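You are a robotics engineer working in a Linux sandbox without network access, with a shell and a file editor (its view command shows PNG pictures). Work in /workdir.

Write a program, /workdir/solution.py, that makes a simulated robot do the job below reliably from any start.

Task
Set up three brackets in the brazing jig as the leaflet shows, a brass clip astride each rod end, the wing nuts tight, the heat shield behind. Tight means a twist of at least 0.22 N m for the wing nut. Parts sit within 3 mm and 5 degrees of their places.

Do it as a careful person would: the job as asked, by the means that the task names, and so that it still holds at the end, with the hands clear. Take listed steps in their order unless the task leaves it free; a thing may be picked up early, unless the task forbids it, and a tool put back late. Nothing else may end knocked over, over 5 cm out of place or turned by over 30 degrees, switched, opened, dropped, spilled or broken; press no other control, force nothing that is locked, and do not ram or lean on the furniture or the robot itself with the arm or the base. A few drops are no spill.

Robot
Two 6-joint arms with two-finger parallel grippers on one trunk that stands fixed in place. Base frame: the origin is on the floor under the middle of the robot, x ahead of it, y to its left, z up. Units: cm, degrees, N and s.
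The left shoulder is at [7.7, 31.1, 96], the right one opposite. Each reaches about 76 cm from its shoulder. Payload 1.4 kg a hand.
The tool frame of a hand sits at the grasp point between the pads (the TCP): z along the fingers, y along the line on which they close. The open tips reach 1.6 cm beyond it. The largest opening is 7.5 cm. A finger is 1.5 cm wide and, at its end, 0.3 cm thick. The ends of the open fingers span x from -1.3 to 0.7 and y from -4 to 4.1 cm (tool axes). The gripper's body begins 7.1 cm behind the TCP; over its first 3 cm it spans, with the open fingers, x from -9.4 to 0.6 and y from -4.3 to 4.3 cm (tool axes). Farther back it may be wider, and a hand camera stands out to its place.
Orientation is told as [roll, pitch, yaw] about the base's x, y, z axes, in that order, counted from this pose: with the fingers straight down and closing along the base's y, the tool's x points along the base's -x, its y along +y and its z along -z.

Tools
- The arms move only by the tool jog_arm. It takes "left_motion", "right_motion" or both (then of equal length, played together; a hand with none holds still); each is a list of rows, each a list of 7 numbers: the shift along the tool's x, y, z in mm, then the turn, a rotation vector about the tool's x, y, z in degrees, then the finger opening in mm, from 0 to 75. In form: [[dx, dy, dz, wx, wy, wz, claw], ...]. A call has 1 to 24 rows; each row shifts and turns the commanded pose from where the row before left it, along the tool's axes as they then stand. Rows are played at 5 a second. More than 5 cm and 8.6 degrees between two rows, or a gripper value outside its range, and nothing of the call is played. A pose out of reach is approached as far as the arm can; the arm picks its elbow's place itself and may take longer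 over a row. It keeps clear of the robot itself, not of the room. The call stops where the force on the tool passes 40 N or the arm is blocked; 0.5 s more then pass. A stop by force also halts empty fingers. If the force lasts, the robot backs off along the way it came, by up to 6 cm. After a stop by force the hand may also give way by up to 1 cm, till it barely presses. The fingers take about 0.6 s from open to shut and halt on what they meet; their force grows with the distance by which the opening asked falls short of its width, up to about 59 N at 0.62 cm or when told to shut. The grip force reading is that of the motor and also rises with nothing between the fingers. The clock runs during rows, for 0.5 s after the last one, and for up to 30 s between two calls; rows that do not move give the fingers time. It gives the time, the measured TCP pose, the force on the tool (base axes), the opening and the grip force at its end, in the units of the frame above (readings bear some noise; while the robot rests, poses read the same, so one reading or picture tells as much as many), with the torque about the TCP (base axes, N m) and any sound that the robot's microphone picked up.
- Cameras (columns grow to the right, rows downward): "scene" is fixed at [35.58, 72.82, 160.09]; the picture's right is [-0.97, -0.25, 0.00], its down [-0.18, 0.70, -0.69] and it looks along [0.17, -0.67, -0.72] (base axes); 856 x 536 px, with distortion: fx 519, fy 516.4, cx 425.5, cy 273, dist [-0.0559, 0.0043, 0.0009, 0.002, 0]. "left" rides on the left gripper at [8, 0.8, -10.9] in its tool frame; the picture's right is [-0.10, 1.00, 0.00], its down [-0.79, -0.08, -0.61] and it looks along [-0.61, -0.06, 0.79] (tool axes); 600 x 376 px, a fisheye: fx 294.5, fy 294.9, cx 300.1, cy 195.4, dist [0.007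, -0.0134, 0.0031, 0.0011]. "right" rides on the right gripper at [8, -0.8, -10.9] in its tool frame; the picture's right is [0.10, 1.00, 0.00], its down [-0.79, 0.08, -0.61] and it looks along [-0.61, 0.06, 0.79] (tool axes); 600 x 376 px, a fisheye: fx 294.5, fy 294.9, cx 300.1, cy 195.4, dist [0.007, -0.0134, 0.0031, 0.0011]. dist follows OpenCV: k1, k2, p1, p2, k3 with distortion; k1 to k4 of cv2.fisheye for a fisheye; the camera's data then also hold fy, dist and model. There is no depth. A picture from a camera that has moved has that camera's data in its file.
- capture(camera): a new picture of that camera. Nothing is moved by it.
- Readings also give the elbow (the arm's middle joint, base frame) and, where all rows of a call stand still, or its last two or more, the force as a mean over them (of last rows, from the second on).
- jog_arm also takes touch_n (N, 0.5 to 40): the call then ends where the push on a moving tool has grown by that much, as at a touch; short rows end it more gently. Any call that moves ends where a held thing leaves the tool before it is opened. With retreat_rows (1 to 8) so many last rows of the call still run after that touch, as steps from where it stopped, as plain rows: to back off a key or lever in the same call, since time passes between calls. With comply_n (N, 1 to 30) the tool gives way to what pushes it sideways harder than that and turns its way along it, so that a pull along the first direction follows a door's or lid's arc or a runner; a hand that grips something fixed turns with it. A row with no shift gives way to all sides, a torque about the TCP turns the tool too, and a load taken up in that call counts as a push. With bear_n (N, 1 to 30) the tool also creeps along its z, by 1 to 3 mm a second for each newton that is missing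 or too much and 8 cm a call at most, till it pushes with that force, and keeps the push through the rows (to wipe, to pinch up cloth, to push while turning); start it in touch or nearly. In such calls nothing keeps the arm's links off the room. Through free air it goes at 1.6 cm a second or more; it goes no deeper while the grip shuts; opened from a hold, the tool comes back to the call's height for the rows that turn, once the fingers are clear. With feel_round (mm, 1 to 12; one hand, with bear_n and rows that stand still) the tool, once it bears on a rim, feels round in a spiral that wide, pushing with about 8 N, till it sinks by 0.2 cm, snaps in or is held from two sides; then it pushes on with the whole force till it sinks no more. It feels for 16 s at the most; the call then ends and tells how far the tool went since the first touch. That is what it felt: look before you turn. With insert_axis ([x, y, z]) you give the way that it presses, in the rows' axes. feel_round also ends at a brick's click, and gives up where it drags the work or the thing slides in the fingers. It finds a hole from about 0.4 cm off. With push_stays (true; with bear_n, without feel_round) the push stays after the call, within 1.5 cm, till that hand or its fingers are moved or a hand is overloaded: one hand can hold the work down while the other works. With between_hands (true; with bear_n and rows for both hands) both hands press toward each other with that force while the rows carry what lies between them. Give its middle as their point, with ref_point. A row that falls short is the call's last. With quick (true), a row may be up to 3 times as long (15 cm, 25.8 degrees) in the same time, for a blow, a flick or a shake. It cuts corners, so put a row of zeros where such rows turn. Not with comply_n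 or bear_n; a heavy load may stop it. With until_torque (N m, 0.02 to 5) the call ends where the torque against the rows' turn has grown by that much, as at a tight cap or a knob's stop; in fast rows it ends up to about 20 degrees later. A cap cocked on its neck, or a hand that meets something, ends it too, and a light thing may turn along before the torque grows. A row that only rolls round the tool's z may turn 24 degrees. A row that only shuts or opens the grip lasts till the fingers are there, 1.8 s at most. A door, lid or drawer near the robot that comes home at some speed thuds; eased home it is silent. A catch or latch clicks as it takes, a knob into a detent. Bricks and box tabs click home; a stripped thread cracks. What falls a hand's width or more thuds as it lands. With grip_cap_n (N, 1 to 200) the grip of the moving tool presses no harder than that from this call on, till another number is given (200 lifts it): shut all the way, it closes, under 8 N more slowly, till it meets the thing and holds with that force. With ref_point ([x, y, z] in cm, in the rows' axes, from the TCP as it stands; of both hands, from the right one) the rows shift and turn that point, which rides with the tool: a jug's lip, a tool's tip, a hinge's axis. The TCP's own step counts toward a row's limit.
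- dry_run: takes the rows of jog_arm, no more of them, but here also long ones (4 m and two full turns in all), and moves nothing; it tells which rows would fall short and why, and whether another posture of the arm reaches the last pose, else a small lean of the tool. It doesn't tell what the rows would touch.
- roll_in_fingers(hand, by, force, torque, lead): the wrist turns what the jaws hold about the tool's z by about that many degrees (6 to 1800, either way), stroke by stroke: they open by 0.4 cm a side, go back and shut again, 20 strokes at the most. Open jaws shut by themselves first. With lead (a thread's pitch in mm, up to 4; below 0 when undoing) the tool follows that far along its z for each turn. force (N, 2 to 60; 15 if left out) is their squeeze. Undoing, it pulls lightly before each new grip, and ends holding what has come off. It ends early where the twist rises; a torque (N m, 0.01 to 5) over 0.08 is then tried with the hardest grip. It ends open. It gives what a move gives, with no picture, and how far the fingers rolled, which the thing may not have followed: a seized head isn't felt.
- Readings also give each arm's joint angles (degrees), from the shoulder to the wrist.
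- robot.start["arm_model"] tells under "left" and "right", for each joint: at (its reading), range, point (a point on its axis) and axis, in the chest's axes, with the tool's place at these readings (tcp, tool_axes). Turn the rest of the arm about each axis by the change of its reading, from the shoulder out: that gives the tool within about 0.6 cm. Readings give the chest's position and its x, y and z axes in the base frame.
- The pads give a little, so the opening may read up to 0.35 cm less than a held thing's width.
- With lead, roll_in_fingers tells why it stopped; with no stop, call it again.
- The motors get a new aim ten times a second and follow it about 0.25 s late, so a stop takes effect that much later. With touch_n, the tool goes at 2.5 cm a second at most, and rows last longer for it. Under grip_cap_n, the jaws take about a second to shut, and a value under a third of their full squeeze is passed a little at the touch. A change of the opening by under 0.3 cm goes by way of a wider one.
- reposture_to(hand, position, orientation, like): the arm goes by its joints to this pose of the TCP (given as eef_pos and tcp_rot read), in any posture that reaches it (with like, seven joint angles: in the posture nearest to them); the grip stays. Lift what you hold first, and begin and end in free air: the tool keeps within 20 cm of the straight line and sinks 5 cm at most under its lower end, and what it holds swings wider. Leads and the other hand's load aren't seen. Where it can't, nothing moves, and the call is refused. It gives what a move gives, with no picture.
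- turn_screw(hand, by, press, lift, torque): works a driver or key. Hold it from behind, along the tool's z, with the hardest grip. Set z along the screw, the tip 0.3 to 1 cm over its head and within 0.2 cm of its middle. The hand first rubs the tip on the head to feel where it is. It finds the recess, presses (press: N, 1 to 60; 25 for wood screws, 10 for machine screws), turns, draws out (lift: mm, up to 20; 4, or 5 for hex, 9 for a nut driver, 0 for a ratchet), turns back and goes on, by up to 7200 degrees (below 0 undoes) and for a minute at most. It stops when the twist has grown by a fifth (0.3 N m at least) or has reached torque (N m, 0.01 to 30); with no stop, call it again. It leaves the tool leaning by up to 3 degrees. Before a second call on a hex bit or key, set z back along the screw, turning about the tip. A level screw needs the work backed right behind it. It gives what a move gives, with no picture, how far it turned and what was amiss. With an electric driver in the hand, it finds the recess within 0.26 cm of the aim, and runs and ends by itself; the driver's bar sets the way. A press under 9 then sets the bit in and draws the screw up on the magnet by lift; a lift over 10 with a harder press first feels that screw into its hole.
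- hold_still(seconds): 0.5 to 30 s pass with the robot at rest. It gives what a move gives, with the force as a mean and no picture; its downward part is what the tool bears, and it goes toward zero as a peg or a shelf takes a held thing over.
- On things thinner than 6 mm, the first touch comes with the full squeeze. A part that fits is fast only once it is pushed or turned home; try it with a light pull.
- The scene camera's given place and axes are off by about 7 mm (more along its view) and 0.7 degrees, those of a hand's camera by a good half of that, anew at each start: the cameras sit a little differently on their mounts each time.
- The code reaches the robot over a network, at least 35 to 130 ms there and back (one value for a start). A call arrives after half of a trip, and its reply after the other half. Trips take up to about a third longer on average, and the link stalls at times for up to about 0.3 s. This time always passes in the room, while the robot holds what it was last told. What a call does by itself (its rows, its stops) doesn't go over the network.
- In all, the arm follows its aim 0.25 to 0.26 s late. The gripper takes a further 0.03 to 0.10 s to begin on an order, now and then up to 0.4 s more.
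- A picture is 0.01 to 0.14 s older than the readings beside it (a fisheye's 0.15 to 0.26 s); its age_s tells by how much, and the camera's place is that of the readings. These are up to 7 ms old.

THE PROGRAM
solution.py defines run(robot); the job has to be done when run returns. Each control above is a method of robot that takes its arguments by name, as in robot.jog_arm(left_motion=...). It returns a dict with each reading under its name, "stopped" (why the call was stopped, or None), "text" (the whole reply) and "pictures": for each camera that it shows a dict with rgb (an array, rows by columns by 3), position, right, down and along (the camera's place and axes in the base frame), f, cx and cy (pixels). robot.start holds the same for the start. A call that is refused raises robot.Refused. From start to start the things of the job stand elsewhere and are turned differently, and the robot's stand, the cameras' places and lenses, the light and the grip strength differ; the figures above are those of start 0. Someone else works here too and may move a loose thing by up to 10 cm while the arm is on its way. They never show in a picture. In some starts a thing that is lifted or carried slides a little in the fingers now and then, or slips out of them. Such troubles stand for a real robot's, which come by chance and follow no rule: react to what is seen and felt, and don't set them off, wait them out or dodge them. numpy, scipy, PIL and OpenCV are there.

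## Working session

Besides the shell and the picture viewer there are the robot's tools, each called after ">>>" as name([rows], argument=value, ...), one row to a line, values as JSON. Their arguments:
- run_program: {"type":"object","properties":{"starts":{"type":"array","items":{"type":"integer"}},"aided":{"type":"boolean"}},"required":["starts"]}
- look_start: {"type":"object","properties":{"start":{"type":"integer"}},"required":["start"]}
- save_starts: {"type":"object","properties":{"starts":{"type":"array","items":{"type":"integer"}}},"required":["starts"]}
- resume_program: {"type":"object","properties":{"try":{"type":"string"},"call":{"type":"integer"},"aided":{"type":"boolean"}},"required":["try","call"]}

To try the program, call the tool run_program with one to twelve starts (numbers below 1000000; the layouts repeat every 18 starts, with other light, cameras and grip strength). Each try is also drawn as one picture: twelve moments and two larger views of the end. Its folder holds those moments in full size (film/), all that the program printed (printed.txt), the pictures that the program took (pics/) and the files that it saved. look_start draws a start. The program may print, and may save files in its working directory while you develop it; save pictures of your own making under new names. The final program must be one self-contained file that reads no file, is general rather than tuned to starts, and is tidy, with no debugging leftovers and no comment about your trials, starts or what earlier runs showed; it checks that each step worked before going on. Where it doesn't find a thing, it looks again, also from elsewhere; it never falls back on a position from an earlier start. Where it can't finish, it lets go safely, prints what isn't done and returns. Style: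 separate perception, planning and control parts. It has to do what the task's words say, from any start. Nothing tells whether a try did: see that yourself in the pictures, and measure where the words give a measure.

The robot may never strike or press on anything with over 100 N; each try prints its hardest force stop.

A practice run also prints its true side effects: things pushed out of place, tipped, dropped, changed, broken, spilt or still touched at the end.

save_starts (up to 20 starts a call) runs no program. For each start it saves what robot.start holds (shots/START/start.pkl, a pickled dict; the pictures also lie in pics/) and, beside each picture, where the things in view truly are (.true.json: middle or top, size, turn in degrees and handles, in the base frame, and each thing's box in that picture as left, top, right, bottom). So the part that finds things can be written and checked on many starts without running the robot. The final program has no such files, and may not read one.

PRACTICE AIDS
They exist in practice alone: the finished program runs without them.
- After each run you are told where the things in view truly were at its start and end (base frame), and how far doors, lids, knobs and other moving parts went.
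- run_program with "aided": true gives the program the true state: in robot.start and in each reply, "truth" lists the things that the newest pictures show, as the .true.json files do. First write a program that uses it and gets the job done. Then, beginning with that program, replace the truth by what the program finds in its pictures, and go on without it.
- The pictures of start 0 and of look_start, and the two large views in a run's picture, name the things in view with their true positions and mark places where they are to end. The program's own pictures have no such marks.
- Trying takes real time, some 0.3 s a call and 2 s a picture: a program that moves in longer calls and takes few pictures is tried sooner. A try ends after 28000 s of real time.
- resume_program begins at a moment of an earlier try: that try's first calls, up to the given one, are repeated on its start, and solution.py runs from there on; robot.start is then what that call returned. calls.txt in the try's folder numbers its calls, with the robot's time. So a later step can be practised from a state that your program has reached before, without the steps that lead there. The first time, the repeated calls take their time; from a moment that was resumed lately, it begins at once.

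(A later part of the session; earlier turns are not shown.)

```bash
cd /workdir && cat src/f_planning.py
```

```text
# =============================================================================
# Planning: where the parts belong, how to hold them and which way to go
# =============================================================================

def seats(kind):
    """The places of a kind of part in the jig's frame, the farthest from its board first."""
    if kind == "shield":
        return [flat_pose(FORK_X, 0, 0)]
    spots = {"sheet": [(-6.19, -0.07, 0.77)], "rod": [(-0.11, 0, 0.98)], "strap": [(0, 0, 1.19)], "nut": [(0, 0, 2.57)],
             "clip": [(-5.0, -2.42, 0.98), (-5.0, 2.42, 0.98)]}[kind]
    stations = STATIONS[::-1] if kind in ("sheet", "clip") else STATIONS
    return [flat_pose(x, station + y, z) for station in stations for x, y, z in spots]


STATION_NAMES = dict(zip(("the left bracket", "the middle bracket", "the right bracket"), STATIONS))


def station_of(seat):
    return min(STATION_NAMES, key=lambda name: abs(STATION_NAMES[name] - seat[1, 3]))


def landing(kind, index):
    """Where a part is put down: a nut on the start of its thread, a strap turned against the drag of its nut."""
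    return seats(kind)[index] @ flat_pose(0, 0, THREAD * (kind == "nut"), 1.5 * (kind == "strap"))


# Two opposite faces of a part: their normal, distance, extent along the part and in height, how far
# above the part's bottom the finger tips may end, and what is lost by choosing them.
Pinch = collections.namedtuple("Pinch", "axis width along heights depths cost")
PINCHES = {
    "sheet": [Pinch(X, 4.82, (-3.1, 4.9), (0, 0.2), (-0.45, 0.02), 0)],
    "rod": [Pinch(Y, 5.44, (-5.8, 3.1), (0.25, 0.35), (-0.35, 0.05), 0)],
    "clip": [Pinch(Y, 1.0, (-0.6, 0.6), (0, 0.7), (0.12,), 0), Pinch(X, 1.2, (-0.5, 0.5), (0, 0.82), (0.12,), 1.0)],
    "strap": [Pinch(Y, 6.38, (-1, 1), (0, 1.38), (0.25,), 0),
              Pinch(X, 2.0, (-3.19, 3.19), (0.39, 1.38), (0.25, 0.6), 0.3)],
    "nut": [Pinch(Y, 1.7, (-0.02, 0.02), (0, 1.03), (0.15,), 0), Pinch(X, 3.82, (-0.19, 0.19), (1.19, 1.76), (0.7,), 1.5)],
}
SPARE = 0.55
Grasp = collections.namedtuple("Grasp", "tool width cost")


def hand_points():
    """Points on a finger, and on the palm and the camera with its stalk."""
    edges = FINGERS[1].samples[0]
    cells = np.round(edges / np.where(edges[:, 2:] > 0.3, 0.28, 0.9)).astype(int)
    finger = np.r_[FINGERS[1].pieces[0][3], edges[np.unique(cells, axis=0, return_index=True)[1]]]
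    palm = np.r_[box(np.linspace(-9.4, 0.9, 6), np.linspace(-4.6, 4.6, 5), (-6.8,)), box((-9.4, 0.9), (-6, 0, 6), (-10, -14))]
    camera = np.array([8.6, 0.0, -11.7]) + grid((1, 1, 1), 1) * (1.1, 1.9, 1.1) @ rot(Y, 38)
    return finger, np.r_[palm, camera, box((2, 4, 6), (0,), (-11.5,)), box((-7.5, -1.3), (-3.2, 3.2), (-17, -20))]


FINGER_POINTS, BODY_POINTS = hand_points()


def finger_points(openings):
    """Points on both fingers for one opening or many."""
    points = FINGER_POINTS + np.asarray(openings)[..., None, None] / 2 * Y
    return np.concatenate([points, points * (1, -1, 1)], -2)


def carry_all(tools, points):
    return points @ tools[:, :3, :3].transpose(0, 2, 1) + tools[:, None, :3, 3]


def grasps_of(kind, up=Z):
    """Ways to hold a part that lies with the given direction of its own frame up."""
    shape, found = SHAPES[kind], []
    for pinch, sign in itertools.product(PINCHES[kind], (1, -1)):
        if abs(pinch.axis @ up) > 0.3:
            continue
        upward = unit(up - pinch.axis * (pinch.axis @ up))
        axes = np.array([np.cross(sign * pinch.axis, upward), sign * pinch.axis, upward]).T
        spans = box(np.linspace(*pinch.along, 2 + round(np.ptp(pinch.along) / 0.08)), (0,), np.linspace(*pinch.heights, 9))
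        face = (spans[:, :1] * (X + Y - pinch.axis) + spans[:, 2:] * Z) @ axes
        bottom, middle = (shape.corners @ upward).min(), shape.middle @ axes[:, 0]
        ahead = np.arange(face[:, 0].min() - 0.6, face[:, 0].max() + 0.6, 0.1)
        for tilt, depth in itertools.product(range(-20, 56, 5), pinch.depths):
            pad = PAD @ leaning(0, tilt).T
            lowest = pad[pad[:, 2].argmin()]
            places = box(ahead, (0,), (bottom + depth,)) - lowest
            cover = np.clip(pad_inset((face - places[:, None]) @ leaning(0, tilt)) / 0.25, 0, 1) + 1e-9
            centre = cover @ face / cover.sum(1)[:, None]
            width = np.sqrt((cover * ((face - centre[:, None]) ** 2).sum(2)).sum(1) / cover.sum(1))
            firm = np.minimum(width, 0.45) * cover.max(1) + 1e-6
            costs = pinch.cost + (0.15 + 0.07 * np.abs(centre[:, 0] - middle)) / firm + 0.3 * ((tilt - 25) / 30) ** 2
            bins = np.round((centre[:, 0] - middle) / 1.2)
            for index in (np.where(bins == which, costs, np.inf).argmin() for which in np.unique(bins)):
                if costs[index] < 8:
                    found.append(Grasp(pose(axes @ places[index], axes @ leaning(0, tilt)), pinch.width, costs[index]))
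    return found


def opening_for(width):
    return np.minimum(np.asarray(width) + 2 * SPARE, 7.5)


def tool_costs(hand, terrain, tools, widths, openings, margin=1.2):
    """How awkward each tool pose is for an arm that comes from above; infinite where it cannot be."""
    room = hand.readings_for(tools)[1]
    costs = np.full(len(tools), np.inf)
    near = np.flatnonzero((room > 2) & (tools[:, 2, 2] < -0.5))
    for rows in np.array_split(near, 1 + len(near) // 2000):
        above = tools[rows].copy()
        above[:, 2, 3] += 2.5
        spare = np.minimum(room[rows], hand.readings_for(above)[1] + 2)
        body = carry_all(tools[rows], BODY_POINTS)
        clear = (body[..., 2] - terrain.at(body, margin)).min(1)
        good = (spare > 2) & (clear > 0.4) & (body[..., 0].min(1) > NEAREST)
        rows, spare, clear = rows[good], spare[good], clear[good]
        fingers = carry_all(tools[rows], np.concatenate([finger_points(widths[rows]), finger_points(openings[rows])], 1))
        tight, loose = ((fingers[..., 2] - terrain.at(fingers, gap)).min(1) for gap in (0.1, 0.4))
        costs[rows] = np.where(tight < 0, np.inf, 2.0 * (loose < 0) + 4.0 * np.maximum(1 - spare / 14, 0) ** 2
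                               + np.maximum(1.4 - clear, 0))
    return costs


def slants(kind):
    """Turns (about the upright, then about the hand's way ahead) by which a hand may be off square at a part."""
    skews, rolls = {"sheet": ((10, 20, 30), ()), "strap": ((10, 20, 30, 40), (8, 15, 22, 29))}.get(kind, ((), ()))
    return list(itertools.product([0, *skews, *-np.array(skews)], [0, *rolls, *-np.array(rolls)]))


def slanted(tools, skew, roll):
    """Tool poses after such a turn about their finger tips."""
    rolls = Rotation.from_rotvec(roll * unit(np.cross(tools[:, :3, 1], Z)), degrees=True).as_matrix()
    out = tools.copy()
    out[:, :3, :3] = rot(Z, skew) @ rolls @ tools[:, :3, :3]
    out[:, :3, 3] += (tools - out)[:, :3, :3] @ PAD[0]
    return out


def is_rolled(thing, tool):
    """Whether one finger is lower than the other beside a part that lies level."""
    return abs(tool[2, 1]) > 0.17 and np.abs(thing.pose[2, :3]).max() > 0.995 and thing.kind == "strap"


def lies_behind(world, thing):
    """Whether a part lies on the table beyond the jig and the boards, where the hand has little room."""
    return thing.centre[0] > world.jig.pose[0, 3] + 10 and carry(thing.pose, thing.shape.corners)[:, 2].min() < TABLE + 0.4


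Leg = collections.namedtuple("Leg", "side grasp tool opening goal cost")


class Carrier:
    """Finds how to bring a part to its seat, if need be by way of other spots and the other arm."""

    LEG_COST = 6.0
    FIRST_TWIST = 80

    def __init__(self, world, thing):
        self.world, self.thing = world, thing
        self.terrain = world.terrain(without=[thing])

    def rests(self):
        """Poses in which the part can be put down meanwhile, upright or the way it lies."""
        world, thing, kind = self.world, self.thing, self.thing.kind
        if kind in ("sheet", "rod"):
            taken = [other.seat for other in world.all(kind)]
            return [world.jig.pose @ seat for index, seat in enumerate(seats(kind)) if index not in taken]
        spots = [carry(world.jig.pose, box((-1.5, 1.5), (-5.75, 5.75, -15.3, 15.3), (0,)))]
        spots += [carry(board.pose, box((-9, -5, -1, 3), (-8, 0, 8), (0,))) for board in world.all("sheet board", "rod board")]
        lying = max(attitudes_of(kind), key=lambda attitude: attitude[2] @ thing.pose[2, :3])
        found = []
        for attitude in [UPRIGHT] + [lying] * bool(tilt_of(lying) > 45):
            corners = thing.shape.corners @ attitude.T
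            low, high = corners.min(0), corners.max(0)
            footprint = box(*np.linspace(low - 0.5, high + 0.5, 9).T[:2], (0,))
            for spot, yaw in itertools.product(np.concatenate(spots), range(0, 360, 20)):
                ground = flat_pose(*spot, yaw)
                if np.abs(self.terrain.at(carry(ground, footprint), 0.3) - spot[2]).max() < 0.15:
                    found.append(ground @ pose(-low[2] * Z, attitude))
        return found

    def costs(self, hand, goals, rests, grasps):
        """For each pose of the part and each grasp, the cost of the hand being there; a nut must also be twisted."""
        tools = np.array(goals + rests)[:, None] @ np.array([grasp.tool for grasp in grasps])
        widths = np.tile([grasp.width for grasp in grasps], len(tools))
        costs = tool_costs(hand, self.terrain, tools.reshape(-1, 4, 4), widths, opening_for(widths)).reshape(len(tools), -1)
        if self.thing.kind == "nut":
            turns = [np.roll(costs[:len(goals)], step, 0) for step in range(self.FIRST_TWIST // 10 + 1)]
            costs[:len(goals)] = np.max(turns, 0)
        return costs

    def picks(self, grasps):
        """Slant by slant, the tool poses in which the part can be taken as it lies, with their openings and costs.

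        A rolled hand has its lower finger on the table, and needs both finger tips well beside the part.
        """
        thing = self.thing
        square, widths = thing.pose @ np.array([grasp.tool for grasp in grasps]), np.array([grasp.width for grasp in grasps])
        bottom = carry(thing.pose, thing.shape.corners)[:, 2].min()
        for skew, roll in slants(thing.kind):
            tools, slope = slanted(square, skew, roll), abs(math.tan(math.radians(skew)))
            spans = widths * math.hypot(1, slope) + (2.0 if thing.kind == "strap" else 1.0) * slope
            good = (np.abs(square[:, 2, 1]) < 0.3) & (spans < 7.2)
            if roll:
                tools[:, 2, 3] += bottom + 0.15 - carry_all(tools, finger_points(opening_for(spans)))[..., 2].min(1)
                tips = carry_all(inverse(thing.pose) @ tools, PAD[0] + np.array([Y, -Y]))
                good &= np.abs(tips[..., 1]).max(1) < 3.0
            cost = (skew != 0) + (skew / 15) ** 2 + (roll != 0) + (roll / 13) ** 2
            yield tools, widths, opening_for(spans), np.where(good, cost, np.inf)

    def pick_costs(self, hand, grasps):
        """For each grasp the least cost of taking the part, with the tool's pose and opening for that."""
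        options, margin = [], 0.5 if lies_behind(self.world, self.thing) else 1.2
        for tools, widths, openings, costs in self.picks(grasps):
            options.append((costs + tool_costs(hand, self.terrain, tools, widths, openings, margin), tools, openings))
            if self.thing.kind == "strap" and options[0][0].min() < 1:
                break
        costs, tools, openings = (np.array(column) for column in zip(*options))
        best = costs.argmin(0), np.arange(len(grasps))
        return costs[best], tools[best], openings[best]

    def plan(self, seat, relays):
        """The first leg of the cheapest way to a seat, or None. A part that is held stays in that grasp."""
        thing, hands = self.thing, self.world.hands
        grasps = grasps_of(thing.kind)
        if tilt_of(thing.pose) > 15:
            grasps = grasps + grasps_of(thing.kind, thing.pose[2, :3])
        goals, rests = like_poses(thing.kind, seat), self.rests() if relays else []
        poses, to_go = goals + rests, np.r_[np.zeros(len(goals)), np.full(len(rests), np.inf)]
        own = np.array([grasp.cost for grasp in grasps]) + self.LEG_COST
        there = np.array([self.costs(hand, goals, rests, grasps) for hand in hands.values()])
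        for _ in range(2):
            onward = (there + to_go[:, None]).min(1) + own
            to_go = np.minimum(to_go, (there + onward[:, None]).min((0, 2)))
        legs = []
        for (side, hand), costs in zip(hands.items(), there):
            if thing.parent is hand.tool:
                grasp = Grasp(inverse(thing.local), hand.opening, 0.0)
                totals = self.costs(hand, goals, rests, [grasp])[:, 0] + to_go + self.LEG_COST
                legs.append(Leg(side, grasp, hand.tool.pose, hand.opening, poses[totals.argmin()], totals.min()))
            elif not self.world.is_held(thing):
                picks, tools, openings = self.pick_costs(hand, grasps)
                totals = costs + to_go[:, None] + own + picks
                goal, grasp = np.unravel_index(totals.argmin(), totals.shape)
                legs.append(Leg(side, grasps[grasp], tools[grasp], openings[grasp], poses[goal], totals.min()))
        best = min(legs, key=lambda leg: leg.cost)
        return best if np.isfinite(best.cost) else None

    def straight(self, seat):
        """The leg that goes straight to a seat, unless that is awkward."""
        leg = self.plan(seat, False)
        return leg if leg is not None and leg.cost < 2 * self.LEG_COST else None

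    def best(self, seat):
        """The first leg of a good way to a seat."""
        return self.straight(seat) or self.plan(seat, True)


def next_leg(world, kind, seat):
    """The loose part that best goes to a seat, with its first leg; None if there is no way for any.

    What lies on the jig goes first, and what is in doubt or has failed goes last.
    """
    def rank(thing):
        return thing.centre[2] < JIG_TOP, thing.failures // 2, thing.merit < 0.58

    for _, group in itertools.groupby(sorted(world.loose(kind), key=rank), rank):
        carriers = [Carrier(world, thing) for thing in group]
        for relays in (False, True):
            legs = [(carrier.thing, carrier.best(seat) if relays else carrier.straight(seat)) for carrier in carriers]
            legs = [(thing, leg) for thing, leg in legs if leg is not None]
            if legs:
                return min(legs, key=lambda pair: pair[1].cost + pair[0].centre[0] * (0.4 if kind == "sheet" else 0.02))
    return None


Sweep = collections.namedtuple("Sweep", "side tilt first last")
NUT_OPENING = 6.0


def nut_grip(foot, azimuth, tilt):
    """The tool's pose when it holds a nut by the hub; foot is the middle of the nut's underside."""
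    axes, slope = leaning(azimuth, tilt), math.tan(math.radians(tilt))
    return pose(foot + 0.45 * Z - min(0.25 * (1 / slope - slope), 0.6) * rot(Z, azimuth) @ X - axes @ PAD[0], axes)


def best_sweep(world, nut, foot):
    """The arm, its tilt and the azimuths between which it can turn a nut clockwise farthest."""
    terrain, azimuths, found = world.terrain([nut]), np.arange(150, -151, -5), []
    for (side, hand), tilt in itertools.product(world.hands.items(), range(15, 60, 5)):
        tools = np.array([nut_grip(foot, azimuth, tilt) for azimuth in azimuths])
        costs = tool_costs(hand, terrain, tools, np.full(len(tools), 1.7), np.full(len(tools), NUT_OPENING))
        room = np.minimum(hand.readings_for(tools)[1], 20) * np.isfinite(costs)
        for first, count in itertools.product(range(len(tools)), range(13, 30)):
            least = room[first:first + count].min()
            if first + count <= len(tools) and least > 3:
                merit = 2.5 * count - 30 * (count < 22) - tilt / 2 + least
                found.append((merit, Sweep(side, tilt, azimuths[first], azimuths[first + count - 1])))
    return max(found)[1] if found else None


# By which arm a board is slid, and the middles and width of the ribs by which it can be held.
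Handle = collections.namedtuple("Handle", "side xs ys width opening")
HANDLES = {"sheet board": Handle("left", PEDESTALS, (3.6, 5.0, 6.5), 2.48, 5.0),
           "rod board": Handle("right", (2.5,), (0.0, -3.0, 3.0), 0.96, 3.0)}
SQUARE_REACH = 55.5


def board_shift(world, board, ahead):
    """How far to draw a board for a square grip on what lies some way ahead of its middle.

    The middle stays well on the table.
    """
    nearest = max(SQUARE_REACH - ahead, world.jig.pose[0, 3] + TABLE_EDGE + 4.5)
    return min(nearest - board.pose[0, 3], 0.0) * X


def board_grip(world, board, shift):
    """The tool's pose, in a board's frame, on a free rib by which the board can be shifted."""
    handle, terrain, found = HANDLES[board.kind], world.terrain(), []
    hand = world.hands[handle.side]
    for x, y, azimuth, tilt in itertools.product(handle.xs, handle.ys, (90, -90), range(-10, 40, 10)):
        axes = leaning(azimuth, tilt)
        pad = PAD @ axes.T
        grip = pose((x, y, 0.2) - pad[pad[:, 2].argmin()], axes)
        tools = np.array([shifted(board.pose @ grip, share * shift) for share in (0, 0.5, 1)])
        cost = tool_costs(hand, terrain, tools[:1], np.array([handle.width + 0.9]), np.array([handle.opening]))[0]
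        room, body = hand.readings_for(tools)[1].min(), carry_all(tools, BODY_POINTS)
        if np.isfinite(cost) and room > 4 and (body[..., 2] - terrain.at(body, 1.2)).min() > 0.4:
            found.append((cost + abs(tilt) / 15 + abs(y) / 3 - min(room, 20) / 5 - x / 10, grip))
    return min(found, key=lambda pair: pair[0])[1] if found else None


SHIELD_TOP = 7.6
SHIELD_END = 11.5
# By its lean, where the middle of the shield's underside comes to rest in the forks: ahead of its seat and above it.
FORK_RESTS = np.array([(0, 0, 0), (5, 0.09, 0.05), (10, 0.1, 1.08), (20, 0.13, 1.61), (30, 0.19, 1.84), (45, 0.48, 2.09)])


def shield_grip(along, slant, side):
    """The tool's pose in the shield's frame when it holds the top edge."""
    axes = rot(X, slant) @ leaning(90 * side, 0)
    pad = PAD @ axes.T
    return pose((0, along, SHIELD_TOP - 1.8) - pad[pad[:, 2].argmin()] * (0, 1, 1), axes)


def leaned(where, lean, height=0.0):
    """A pose with its top turned toward the robot, about a point at some height of its own."""
    return turned(where, rot(where[:3, 1], -lean), carry(where, height * Z))


def in_forks(lean):
    """The shield's pose on the jig when it has been let down into the forks at a lean."""
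    ahead, height = (np.interp(lean, FORK_RESTS[:, 0], column) for column in FORK_RESTS.T[1:])
    return leaned(flat_pose(FORK_X + ahead, 0, height), lean)


def one_end_in_forks(lean, end):
    """As in_forks, but only one end is down, and the other is still above the wall of its fork."""
    level = in_forks(lean)
    lift = 2.5 - carry(level, SHAPES["shield"].corners)[:, 2].min()
    return turned(level, rot(X, -end * math.degrees(lift / (2 * SHIELD_END))), carry(level, end * SHIELD_END * Y))


def cocked(end):
    """The shield's pose on the jig when it stands in the forks with one end on top of the wall."""
    return turned(flat_pose(FORK_X, 0.3 * end, 0), rot(X, 4.9 * end), np.array([FORK_X, (0.3 - SHIELD_END) * end, 0]))


def end_push(world, shield, end):
    """An arm and the pose in which its shut fingers touch an end face of the shield; None if there is none."""
    terrain, points, found = world.terrain([shield]), finger_points(0.0), []
    spot, outward = carry(shield.pose, (0, end * SHIELD_END, 2.0)), end * world.jig.pose[:3, 1]
    for (side, hand), azimuth, tilt in itertools.product(world.hands.items(), range(-60, 61, 10), range(10, 65, 5)):
        tool = pose(spot - leaning(azimuth, tilt) @ PAD[:2].mean(0), leaning(azimuth, tilt))
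        local = carry(inverse(shield.pose) @ tool, points)
        beside = local[np.abs(local[:, 0]) < 0.7]
        lap = (SHIELD_END - end * beside[:, 1]).max()
        tools = np.array([shifted(tool, (lap + way) * outward) for way in (-0.8, 0.8)])
        cost = tool_costs(hand, terrain, tools, np.zeros(2), np.zeros(2)).max()
        found.append((cost + 4 * lap + tilt / 50, side, shifted(tool, lap * outward)))
    cost, side, tool = min(found, key=lambda row: row[0])
    return (side, tool) if np.isfinite(cost) else None


def near_tip(tool, opening):
    """The corner of the near finger's tip that touches a shield in front of it."""
    tips = carry(tool, PAD[:2] - math.copysign(opening / 2, tool[0, 1]) * Y)
    return tips[tips[:, 0].argmax()]


def righting_tool(grip, lean, opening):
    """The tool's pose on the jig when the tip of the near finger has pushed the shield upright."""
    tool = pose((0, grip[1, 3], 0), rot(Y, -lean) @ grip[:3, :3])
    return shifted(tool, (np.array([FORK_X - 0.45, 0, 6.0]) - near_tip(tool, opening)) * (1, 0, 1))


ShieldPlan = collections.namedtuple("ShieldPlan", "side grip first_lean lean last_lean")
RIGHTING_OPENING = 3.3


def plan_shield(world, shield):
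    """A grip on the shield, and the leans with which the hand can take it, set it in the forks and right it."""
    jig, terrain, found = world.jig.pose, world.terrain([shield]), []

    def least_lean(hand, leans, tool_at):
        tools = np.array([[shifted(tool_at(lean), height * Z) for height in (0, 2)] for lean in leans])
        body = carry_all(tools[:, 0], BODY_POINTS)
        good = (hand.readings_for(tools)[1].min(1) > 2.5) & ((body[..., 2] - terrain.at(body, 1.2)).min(1) > 0.4)
        return leans[good.argmax()] if good.any() else np.inf

    for (side, hand), along, slant, flip in itertools.product(world.hands.items(), (0, 4, -4, 8, -8), range(-30, 31, 15), (1, -1)):
        grip = shield_grip(along, slant, flip)
        first = least_lean(hand, range(0, 9, 2), lambda lean: leaned(shield.pose, lean, SHIELD_TOP - 1) @ grip)
        lean = least_lean(hand, [0, 2, 4, *range(12, 49, 2)], lambda lean: jig @ in_forks(lean) @ grip)
        last = least_lean(hand, range(min(lean, 48), 61, 2), lambda lean: jig @ righting_tool(grip, lean, RIGHTING_OPENING))
        cost = lean + 15 * (lean > 4) + last / 2 + 4 * max(first - 4, first / 4) + 1.2 * abs(along) + abs(slant) / 10
        found.append((cost, ShieldPlan(side, grip, first, lean, last)))
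    cost, plan = min(found, key=lambda pair: pair[0])
    return plan if np.isfinite(cost) else None


def viewpoint(hand, terrain, target, near, turn=0.0, level=0.0):
    """A tool pose, not lower than a level, from which the camera sees a spot steeply and from about some way off."""
    mount, offset = hand.camera.local, target - hand.base.pose[:3, 3]
    tools, costs = [], []
    for swing, tilt, off in itertools.product((0, -20, 20, -40, 40), range(-10, 55, 5), (10, 20)):
        axes = leaning(math.degrees(math.atan2(offset[1], offset[0])) + swing, tilt)
        ray = axes @ mount[:3, :3] @ rot(X, off) @ Z
        for way in near + np.arange(0, 25, 2.0):
            tools.append(pose(target - way * ray - axes @ mount[:3, 3], axes))
            costs.append(way / near / math.sqrt(max(-ray[2], 0.1)) + abs(swing - turn) / 60 - off / 50)
    tools = np.array(tools)
    points = carry_all(tools, np.r_[finger_points(7.5), BODY_POINTS])
    clear = (points[..., 2] - np.maximum(terrain.at(points, 2.5) + 2.5, level)).min(1) > 0
    good = clear & (hand.readings_for(tools)[1] > 5) & (points[..., 0].min(1) > NEAREST + 3)
    rays = (tools @ mount)[:, :3, 3] - target
    sight = target + unit(rays)[:, None] * np.arange(3.5, 14, 0.7)[:, None]
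    hidden = (sight[..., 2] < terrain.at(sight, 0.8)).any(1) & (target[2] < JIG_TOP - 4)
    return tools[np.where(good, costs + 1.5 * hidden, np.inf).argmin()] if good.any() else None


def raised(hand, joints, level):
    """Joint angles that hold the tool straight above its place at a height, or drawn in if that is too far."""
    tool = hand.tool_at(joints)
    rise = level - tool[2, 3]
    inward = unit((hand.base.pose[:3, 3] - tool[:3, 3]) * (1, 1, 0))
    for draw in (0, 0.15, 0.3, 0.5, 0.8) if rise > 0 else ():
        found, room = hand.readings_for(shifted(tool, rise * (Z + draw * inward)))
        if room > 0:
            return found
    return joints - (0, max(rise, 0) * 1.3, 0, 0, 0, 0)


def route(hand, terrain, start, goal, points):
    """Two poses of the arm between which it can swing from above one place to above another."""
    heights = [hand.tool_at(joints)[2, 3] for joints in (start, goal)]
    for level in np.arange(min(heights), 125, 2.5):
        first, last = (raised(hand, joints, level) for joints in (start, goal))
        count = 2 + round(np.abs(last - first).max() / 3)
        swept = carry_all(np.array([hand.tool_at(joints) for joints in np.linspace(first, last, count)]), points)
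        if (swept[..., 2] - terrain.at(swept, 2.5)).min() > 2.0:
            break
    return first, last
```

```bash
cd /workdir && cat src/e_world.py
```

```text
# =============================================================================
# Perception: the things on the table
# =============================================================================

class Terrain:
    """The height of the highest body over each spot of the table."""

    CELL = 0.1
    FIRST, COUNT = np.array([100, -800]), np.array([900, 1600])

    def __init__(self, bodies, below=None):
        self.heights = np.full(self.COUNT, TABLE, np.float32) if below is None else below.heights.copy()
        for shape, where in bodies:
            for cells, _, top in shape.columns(where, self.CELL):
                index = self.index(cells)
                self.heights[index] = np.maximum(self.heights[index], top)
        self._widened = {0: self.heights}

    def index(self, cells):
        return tuple(np.moveaxis(np.clip(cells - self.FIRST, 0, self.COUNT - 1), -1, 0))

    def at(self, points, margin=0.0):
        """The greatest height within a margin of each point."""
        cells = round(margin / self.CELL)
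        if cells not in self._widened:
            disc = cv2.getStructuringElement(cv2.MORPH_ELLIPSE if cells < 6 else cv2.MORPH_RECT, (2 * cells + 1,) * 2)
            self._widened[cells] = cv2.dilate(self.heights, disc)
        return self._widened[cells][self.index(np.rint(points[..., :2] / self.CELL).astype(int))]

    def rest(self, shape, where):
        """The pose in which a body comes to lie when it is let down from a pose."""
        for _ in range(3):
            points, middle = shape.underside(where, 0.1 if shape.radius < 4 else 0.2), carry(where, shape.middle)
            arms = np.c_[np.ones(len(points)), points[:, :2] - middle[:2]]
            lift, along_x, along_y = linprog((1, 0, 0), -arms, points[:, 2] - self.at(points),
                                             bounds=[(None, None), (-0.2, 0.2), (-0.2, 0.2)]).x
            lean = step_pose(np.r_[0, 0, 0, np.degrees([along_y, -along_x, 0])])[:3, :3]
            where = shifted(turned(where, lean, middle), lift * Z)
            if math.hypot(along_x, along_y) < 0.02:
                break
        return where


def reddish(colours):
    red, green, blue = np.moveaxis(colours, -1, 0)
    return (red > 1.9 * green) & (red > 1.9 * blue) & (red > 30)


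def like_poses(kind, where):
    """The poses in which a part sits just as well."""
    step = 10 if kind == "nut" else KINDS[kind][1]
    return [where @ flat_pose(0, 0, 0, yaw) for yaw in range(0, 360, step)]


def attitudes_of(kind):
    """All ways in which a part can lie, also those that look the same."""
    return [attitude @ rot(Z, yaw) for attitude in KINDS[kind][2] for yaw in range(0, 360, KINDS[kind][1])]


def alike(kind, a, b, shift, turn):
    """Whether two poses of a part differ by less than a shift and a turn."""
    near = np.linalg.norm(carry(a, SHAPES[kind].middle) - carry(b, SHAPES[kind].middle)) < shift
    return near and any(angle_between(a @ flat_pose(0, 0, 0, yaw), b) < turn for yaw in range(0, 360, KINDS[kind][1]))


def lying_spread(where, shift, turn):
    """Covariance, in its own axes, of a part that may be shifted and turned on what it lies on."""
    to_own = adjoint(pose(turn=where[:3, :3].T))
    return to_own @ spread_of((shift, shift, 0.08), (1.5, 1.5, turn)) @ to_own.T


class View:
    """A picture and the hand whose camera took it."""

    def __init__(self, data, hand):
        self.picture, self.camera, self.hand = Picture(data), hand.camera, hand

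    def hand_bodies(self):
        return hand_bodies(self.hand.tool.pose, self.hand.opening)

    def pixels(self, points):
        """Where points of the base frame show, and whether they are in the picture."""
        ahead = carry(inverse(self.camera.pose), points)
        pixels = self.picture.pixels(ahead)
        return pixels, self.picture.covers(pixels) & (ahead[..., 2] > 1)

    def range_to(self, point):
        return float(np.linalg.norm(self.camera.pose[:3, 3] - point))


class World:
    """Everything that has been found, kept up to date from pictures."""

    def __init__(self, start):
        self.belief = Belief()
        self.floor = Frame(self.belief, None, np.eye(4), spread_of(0, 0))
        self.hands = {side: Hand(self.belief, self.floor, side, start) for side in SHOULDERS}
        self.things = []

    def all(self, *kinds):
        return [thing for thing in self.things if thing.kind in kinds]

    @property
    def jig(self):
        return self.all("jig")[0]

    def add(self, kind, where, spread, parent=None):
        parent = parent or self.floor
        self.things.append(Thing(self.belief, parent, kind, inverse(parent.pose) @ where, spread))
        return self.things[-1]

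    def terrain(self, without=()):
        lying = [thing for thing in self.things if thing not in without and not self.is_held(thing)]
        return Terrain([thing.body for thing in lying])

    def loose(self, kind):
        return [thing for thing in self.all(kind) if thing.seat is None]

    def is_held(self, thing):
        return any(thing.parent is hand.tool for hand in self.hands.values())

    def take_hold(self, hand, thing, square=None):
        """The fingers have closed on a part; square is the tool's pose on it if both pads lie flat."""
        tool = hand.tool
        thing.seat = None
        thing.attach(tool)
        thing.loosen(spread_of((0.04, 0.4, 0.04), (6.0, 0.7, 6.0)), tool.pose)
        if square is not None:
            held = turned(thing.pose, rot(Z, yaw_of(tool.pose @ inverse(thing.pose @ square))), thing.centre)
            thing.local = inverse(tool.pose) @ held
            thing.pin(tool.pose @ inverse(square), spread_of((5.0, 0.02, 5.0), (0.3, 30.0, 0.3)), tool, tool.pose)

    def let_go(self, thing, parent):
        thing.attach(parent)
        thing.loosen(spread_of(0.08, 1.0), pose(thing.centre))

    def lose(self, thing):
        """A part is no longer where it was thought to be."""
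        thing.attach(self.floor)
        self.things.remove(thing)

    def slide(self, board, motion, grip):
        """A board, and what lies on it, has been moved along the table by a hand that held it at a pose."""
        for thing in self.things:
            local = carry(inverse(board.pose), thing.centre)
            if thing is not board and (np.abs(local[:2]) < (16, 12)).all():
                thing.attach(board)
        shift = carry(motion, grip[:3, 3]) - grip[:3, 3]
        board.local = shifted(turned(board.pose, rot(Z, yaw_of(motion)), grip[:3, 3]), shift * (1, 1, 0))
        board.loosen(spread_of((0.3, 0.3, 0.0), (0.0, 0.0, 2.0)), pose(grip[:3, 3]))

    # ---- following what is known ----

    def screens(self, view, centre, radius, without=()):
        """The bodies that may hide something in a ball from a camera."""
        eye = view.camera.pose[:3, 3]
        ray, found = unit(centre - eye), view.hand_bodies()
        for thing in self.things:
            offset = thing.centre - eye
            along = np.clip(offset @ ray, 0, view.range_to(centre))
            if thing not in without and np.linalg.norm(offset - along * ray) < radius + thing.shape.radius:
                found.append(thing.body)
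        return found

    def fit(self, view, where, bodies, spread, without=(), guesses=3, possible=None):
        """Fit bodies that belong to a pose, given the covariance of that pose against the camera."""
        shape, first = bodies[0]
        screens = self.screens(view, carry(first, shape.middle), shape.radius, without)
        back = inverse(where)
        return best_fit(view.picture, back @ view.camera.pose, [(s, back @ w) for s, w in bodies],
                        [(s, back @ w) for s, w in screens], spread, guesses, possible)

    def take_fit(self, view, frame, where, fit):
        seen = inverse(view.camera.pose) @ where @ fit.motion @ fit.anchor
        self.belief.learn(frame, fit.anchor, view.camera, seen, fit.information, fit.pull)

    def match(self, view, thing, extra=0.0):
        """The fit of a thing in a view, given some more doubt than the belief has. What is held stays between the pads."""
        def possible(motion):
            return not self.is_held(thing) or pad_inset(carry(thing.local @ motion, thing.shape.samples[0])).max() > -0.1

        return self.fit(view, thing.pose, [thing.body], thing.spread(view.camera) + extra, [thing], 5, possible)

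    def follow(self, view, thing, enough=0.45):
        """Correct the belief by where a view shows a thing. Gives the fit, or None if it is out of view."""
        fit = self.match(view, thing)
        if fit is not None and fit.merit > enough:
            self.take_fit(view, thing, thing.pose, fit)
        return fit

    def follow_widely(self, view, thing, doubt, axes=None):
        """As follow, but a thing may also have moved by a further doubt, given about some axes."""
        to_own = np.eye(6) if axes is None else adjoint(inverse(thing.pose) @ axes)
        fit, wider = (self.match(view, thing, extra) for extra in (0.0, to_own @ doubt @ to_own.T))
        if wider and wider.merit > 0.5 and (fit is None or wider.outweighs(fit, 0.06 if fit.merit < 0.65 else 0.14)):
            note("wider", thing.kind, fit and fit.merit, wider.merit, pose_step(wider.motion))
            thing.loosen(doubt, axes)
            fit = wider
        if fit is not None and fit.merit > 0.45:
            self.take_fit(view, thing, thing.pose, fit)
        return fit

    def choose(self, view, thing, poses, doubt):
        """Find a part in one of some poses on the jig, or else near where it was thought to be. Tells if it was seen."""
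        play, found = spread_of(*PLAY[thing.kind]), []
        for where in poses:
            to_own = adjoint(inverse(where) @ self.jig.pose)
            blur = to_own @ self.jig.spread(view.camera) @ to_own.T
            found.append((self.fit(view, where, [(thing.shape, where)], play + blur, [thing], 2), where))
        fit, where = max(found, key=lambda pair: pair[0].evidence if pair[0] else 0.0)
        free = self.match(view, thing, doubt)
        note("choose", thing.kind, fit and fit.merit, free and free.merit, fit and free and (free.evidence - fit.evidence) / fit.outline.size)
        if fit and fit.merit > 0.5 and not (free and free.outweighs(fit, 0.14)):
            thing.attach(self.jig)
            thing.restart(where, play)
        elif free and free.merit > 0.55:
            thing.loosen(doubt)
            fit, where = free, thing.pose
        else:
            return False
        self.take_fit(view, thing, where, fit)
        return True

    def recognise(self, view, thing, fixture, poses, doubt):
        """Find a thing near one of some poses in the frame of a fixture. Tells if it was seen."""
        found = []
        for local in poses:
            where, to_own = fixture.pose @ local, adjoint(inverse(local))
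            blur = to_own @ fixture.spread(view.camera) @ to_own.T
            fit = self.fit(view, where, [(thing.shape, where)], doubt + blur, [thing], 4)
            note("recognise", fit and fit.merit, fit and pose_step(fit.motion))
            if fit and fit.merit > 0.6:
                found.append((fit, where))
        if found:
            fit, where = max(found, key=lambda pair: pair[0].evidence)
            if thing not in self.things:
                self.things.append(thing)
            thing.attach(fixture)
            thing.restart(where, doubt)
            self.take_fit(view, thing, where, fit)
        return bool(found)

    def sits(self, view, thing, seat):
        """Whether a view shows a part on a seat of the jig's frame."""
        def nearest():
            return min(like_poses(thing.kind, self.jig.pose @ seat), key=lambda where: angle_between(where, thing.pose))

        seen = self.choose(view, thing, [nearest()], spread_of(0.3, 4.0))
        note("sits", thing.kind, pose_step(inverse(nearest()) @ thing.pose))
        return seen and alike(thing.kind, thing.pose, nearest(), *((0.5, 9.0) if thing.kind == "nut" else (0.24, 4.2)))

    def follow_fingers(self, view):
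        """Correct the camera's place on the hand by where it sees the fingers."""
        tool = view.hand.tool
        held = [(thing.shape, thing.local) for thing in self.things if thing.parent is tool]
        *fingers, palm = hand_bodies(np.eye(4), view.hand.opening)
        fit = best_fit(view.picture, view.camera.local, fingers, held + [palm], tool.spread(view.camera), 5)
        if fit is not None and fit.merit > 0.4:
            self.take_fit(view, tool, tool.pose, fit)
        return fit and fit.merit

    def follow_fixtures(self, view):
        """Correct the belief by the jig and the boards that are near. A load may have bent the arm further than usual."""
        tool = view.hand.tool
        fixtures = sorted(self.all("jig", "sheet board", "rod board"), key=lambda thing: view.range_to(thing.centre))
        for thing in fixtures:
            fit = self.match(view, thing) if view.range_to(thing.centre) < 55 else None
            if fit is not None and thing is fixtures[0] and fit.outline.size > 40:
                to_own = adjoint(inverse(thing.pose) @ tool.pose)
                wider = self.match(view, thing, to_own @ Hand.BEND @ to_own.T)
                note("fix", thing.kind, fit.merit, wider and wider.merit)
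                if wider and wider.outweighs(fit, 0.04):
                    tool.loosen(Hand.BEND)
                    fit = wider
            if fit is not None and fit.merit > 0.55:
                self.take_fit(view, thing, thing.pose, fit)

    def follow_parts(self, view):
        """Correct the loose parts that a view shows, and forget those that are plainly not there."""
        for thing in self.all("sheet", "rod", "clip", "strap", "nut"):
            if thing.seat is None and not self.is_held(thing) and view.range_to(thing.centre) < 40:
                fit = self.follow(view, thing, 0.5)
                if fit is not None and fit.outline.share > 0.7:
                    thing.merits.append(fit.merit)
                    if fit.merit < 0.42:
                        self.lose(thing)

    # ---- finding what is not known ----

    def find_fixture(self, view, kind, height, xs, ys, yaws):
        """Find the jig or a board anywhere in a region of the table."""
        def bodies(where):
            return [(SHAPES[kind], where)] + [(SHAPES["shield"], where @ IN_HOLDERS)] * (kind == "sheet board")

        tile, best, found = 12.0, [], []
        shifts = grid((tile / 2, tile / 2, 0), 0.5)
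        screens = [thing.body for thing in self.things] + view.hand_bodies()
        for x, y, yaw in itertools.product(np.arange(*xs, tile) + tile / 2, np.arange(*ys, tile) + tile / 2, yaws):
            where = flat_pose(x, y, height, yaw)
            outline = Outline(view.picture, view.camera.pose, bodies(where), screens)
            if outline.size > 30:
                scores = outline.match(shifts, 2.0)
                best.append((scores.max(), shifted(where, shifts[scores.argmax()])))
        for _, where in sorted(best, key=lambda pair: -pair[0])[:6]:
            spread = spread_of((0.5, 0.5, 0.02), (0.05, 0.05, 1.5)) + self.blur_at(view, where)
            fit = self.fit(view, where, bodies(where), spread)
            if fit is not None and fit.merit > 0.55 and fit.outline.share > 0.4:
                found.append((fit, where))
        if found:
            fit, where = max(found, key=lambda pair: pair[0].merit)
            thing = self.add(kind, where, spread_of((3.0, 3.0, 0.02), (0.05, 0.05, 5.0 if len(yaws) > 1 else 0.3)))
            self.take_fit(view, thing, where, fit)
            if kind == "sheet board":
                self.add("shield", thing.pose @ IN_HOLDERS, spread_of((0.05, 0.5, 0.02), (0.1, 0.5, 0.3)), thing)
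        return bool(found)

    def blur_at(self, view, where):
        """How unsure it is where a camera shows a pose of the base frame."""
        back = adjoint(inverse(where))
        return back @ self.floor.spread(view.camera) @ back.T

    def candidates(self, view, kind, terrain, middle, spans, attitudes):
        """Poses in a region at which a part of a kind matches the picture's edges best."""
        shape, found = SHAPES[kind], []
        tile = min(5.0, 2 * max(spans))
        tiles = grid((*np.maximum(np.array(spans) - tile / 2, 0), 0), tile) + (*middle[:2], 0)
        for spot in tiles:
            spot[2] = terrain.at(spot)
            cell = view.range_to(spot) / view.picture.focal[0]
            blur = 1.0 if shape.radius < 12 * cell else 2.0
            shifts = grid((tile / 2, tile / 2, 0), max(1.2 * blur * cell, shape.radius / 20))
            tops = spot + shifts
            tops[:, 2] = terrain.at(tops) + min(shape.middle[2], 0.7)
            pixels, shown = view.pixels(tops)
            shown &= (tops[:, 0] > self.jig.pose[0, 3] + TABLE_EDGE) | (terrain.at(tops) > TABLE + 0.5)
            if kind == "strap":
                shown &= reddish(view.picture.sample(cv2.dilate(view.picture.colours, None), pixels[None])[0])
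            if not shown.any():
                continue
            shifts = shifts[shown]
            for index, attitude in enumerate(attitudes):
                period = KINDS[kind][1] if index == 0 else 360
                for yaw in np.arange(0, period, np.clip(60 / shape.radius, 6, 20)):
                    where = pose(turn=rot(Z, yaw) @ attitude)
                    feet = carry(where, [*shape.samples[0][::max(1, len(shape.samples[0]) // 40)], shape.middle])
                    where[:3, 3] = spot - (*carry(where, shape.middle)[:2], feet[:, 2].min())
                    outline = Outline(view.picture, view.camera.pose, [(shape, where)])
                    if outline.size > 4:
                        feet = feet + where[:3, 3] + shifts[:, None] * (1, 1, 0)
                        shifts[:, 2] = (terrain.at(feet) - feet[..., 2]).max(1)
                        scores = outline.match(shifts, blur, 40)
                        found.append((scores.max(), index, shifted(where, shifts[scores.argmax()])))
        return sorted(found, key=lambda row: -row[0])

    def unexplained(self, view, without=()):
        """A view with the edges of the fingers and of all known things wiped out."""
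        *fingers, palm = view.hand_bodies()
        bodies = [thing.body for thing in self.things if thing not in without] + fingers
        rest = copy.copy(view)
        rest.picture = view.picture.without(Outline(view.picture, view.camera.pose, bodies, [palm]).strokes)
        return rest

    def sightings(self, view, kind, middle, spans, attitudes, without=()):
        """Fits of parts of a kind in a region that no known thing explains, the best first, with their poses."""
        shape, terrain, rest = SHAPES[kind], self.terrain(without), self.unexplained(view, without)
        found, tried = [], []
        for _, _, where in self.candidates(rest, kind, terrain, middle, spans, attitudes):
            rivals = [other for other in tried if alike(kind, where, other, shape.radius, 181)]
            if len(rivals) < (4 if max(spans) > 1 else 7) and not any(alike(kind, where, other, 0.4 * shape.radius, 30) for other in rivals):
                tried.append(where)
            if len(tried) == 16:
                break
        for where in tried:
            where = terrain.rest(shape, where)
            fit = self.fit(rest, where, [(shape, where)], lying_spread(where, 0.3, 20 / math.sqrt(shape.radius)), without, 2)
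            if fit is not None and fit.outline.share > 0.4:
                found.append((fit, where))
        return sorted(found, key=lambda pair: -pair[0].evidence)

    def discover(self, view, kind, middle, spans, attitudes, glimpses=False):
        """Add the parts of a kind that a view plainly shows in a region; those of which it has a glimpse are in doubt."""
        added, taken = [], [other.centre for other in self.all(kind)]
        for fit, where in self.sightings(view, kind, middle, spans, attitudes):
            centre, whole = carry(where @ fit.motion, SHAPES[kind].middle), fit.outline.share > 0.7
            if fit.merit > 0.58 and all(np.linalg.norm(other - centre) > SHAPES[kind].radius for other in taken):
                taken.append(centre)
                if whole or (glimpses and fit.merit > 0.7):
                    added.append(self.add(kind, where, lying_spread(where, 3.0, 20.0)))
                    self.take_fit(view, added[-1], where, fit)
                    added[-1].merits.append(fit.merit if whole else 0.55)
        return added

    def reconsider(self, view, thing):
        """Check from near by whether a loose part lies otherwise than was thought; forget it if it is gone."""
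        kind = thing.kind
        if kind == "shield":
            return self.follow(view, thing, 0.6) is not None
        fit = self.follow_widely(view, thing, lying_spread(thing.pose, 0.3, 4.0))
        merit = fit.merit if fit else 0.0
        if merit < 0.6 or (not thing.revised and (merit < 0.75 or kind == "clip")):
            thing.revised = True
            attitudes = KINDS[kind][2] if merit < 0.6 or tilt_of(thing.pose) > 45 else [UPRIGHT]
            for other, where in self.sightings(view, kind, thing.centre, (0.5, 0.5), attitudes, [thing])[:1]:
                note("other", kind, merit, other.merit, angle_between(where, thing.pose))
                if other.merit > 0.58 and (fit is None or other.outweighs(fit, 0.03)):
                    turn = min((flat_pose(0, 0, 0, yaw) for yaw in range(0, 360, KINDS[kind][1])),
                               key=lambda turn: angle_between(where @ turn, thing.pose))
                    thing.restart(where, lying_spread(where, 3.0, 20.0))
                    self.take_fit(view, thing, where, other)
                    thing.turn_axes(turn)
                    merit = other.merit
        thing.merits.append(merit)
        if merit <= 0.5:
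            self.lose(thing)
        return merit > 0.5
```

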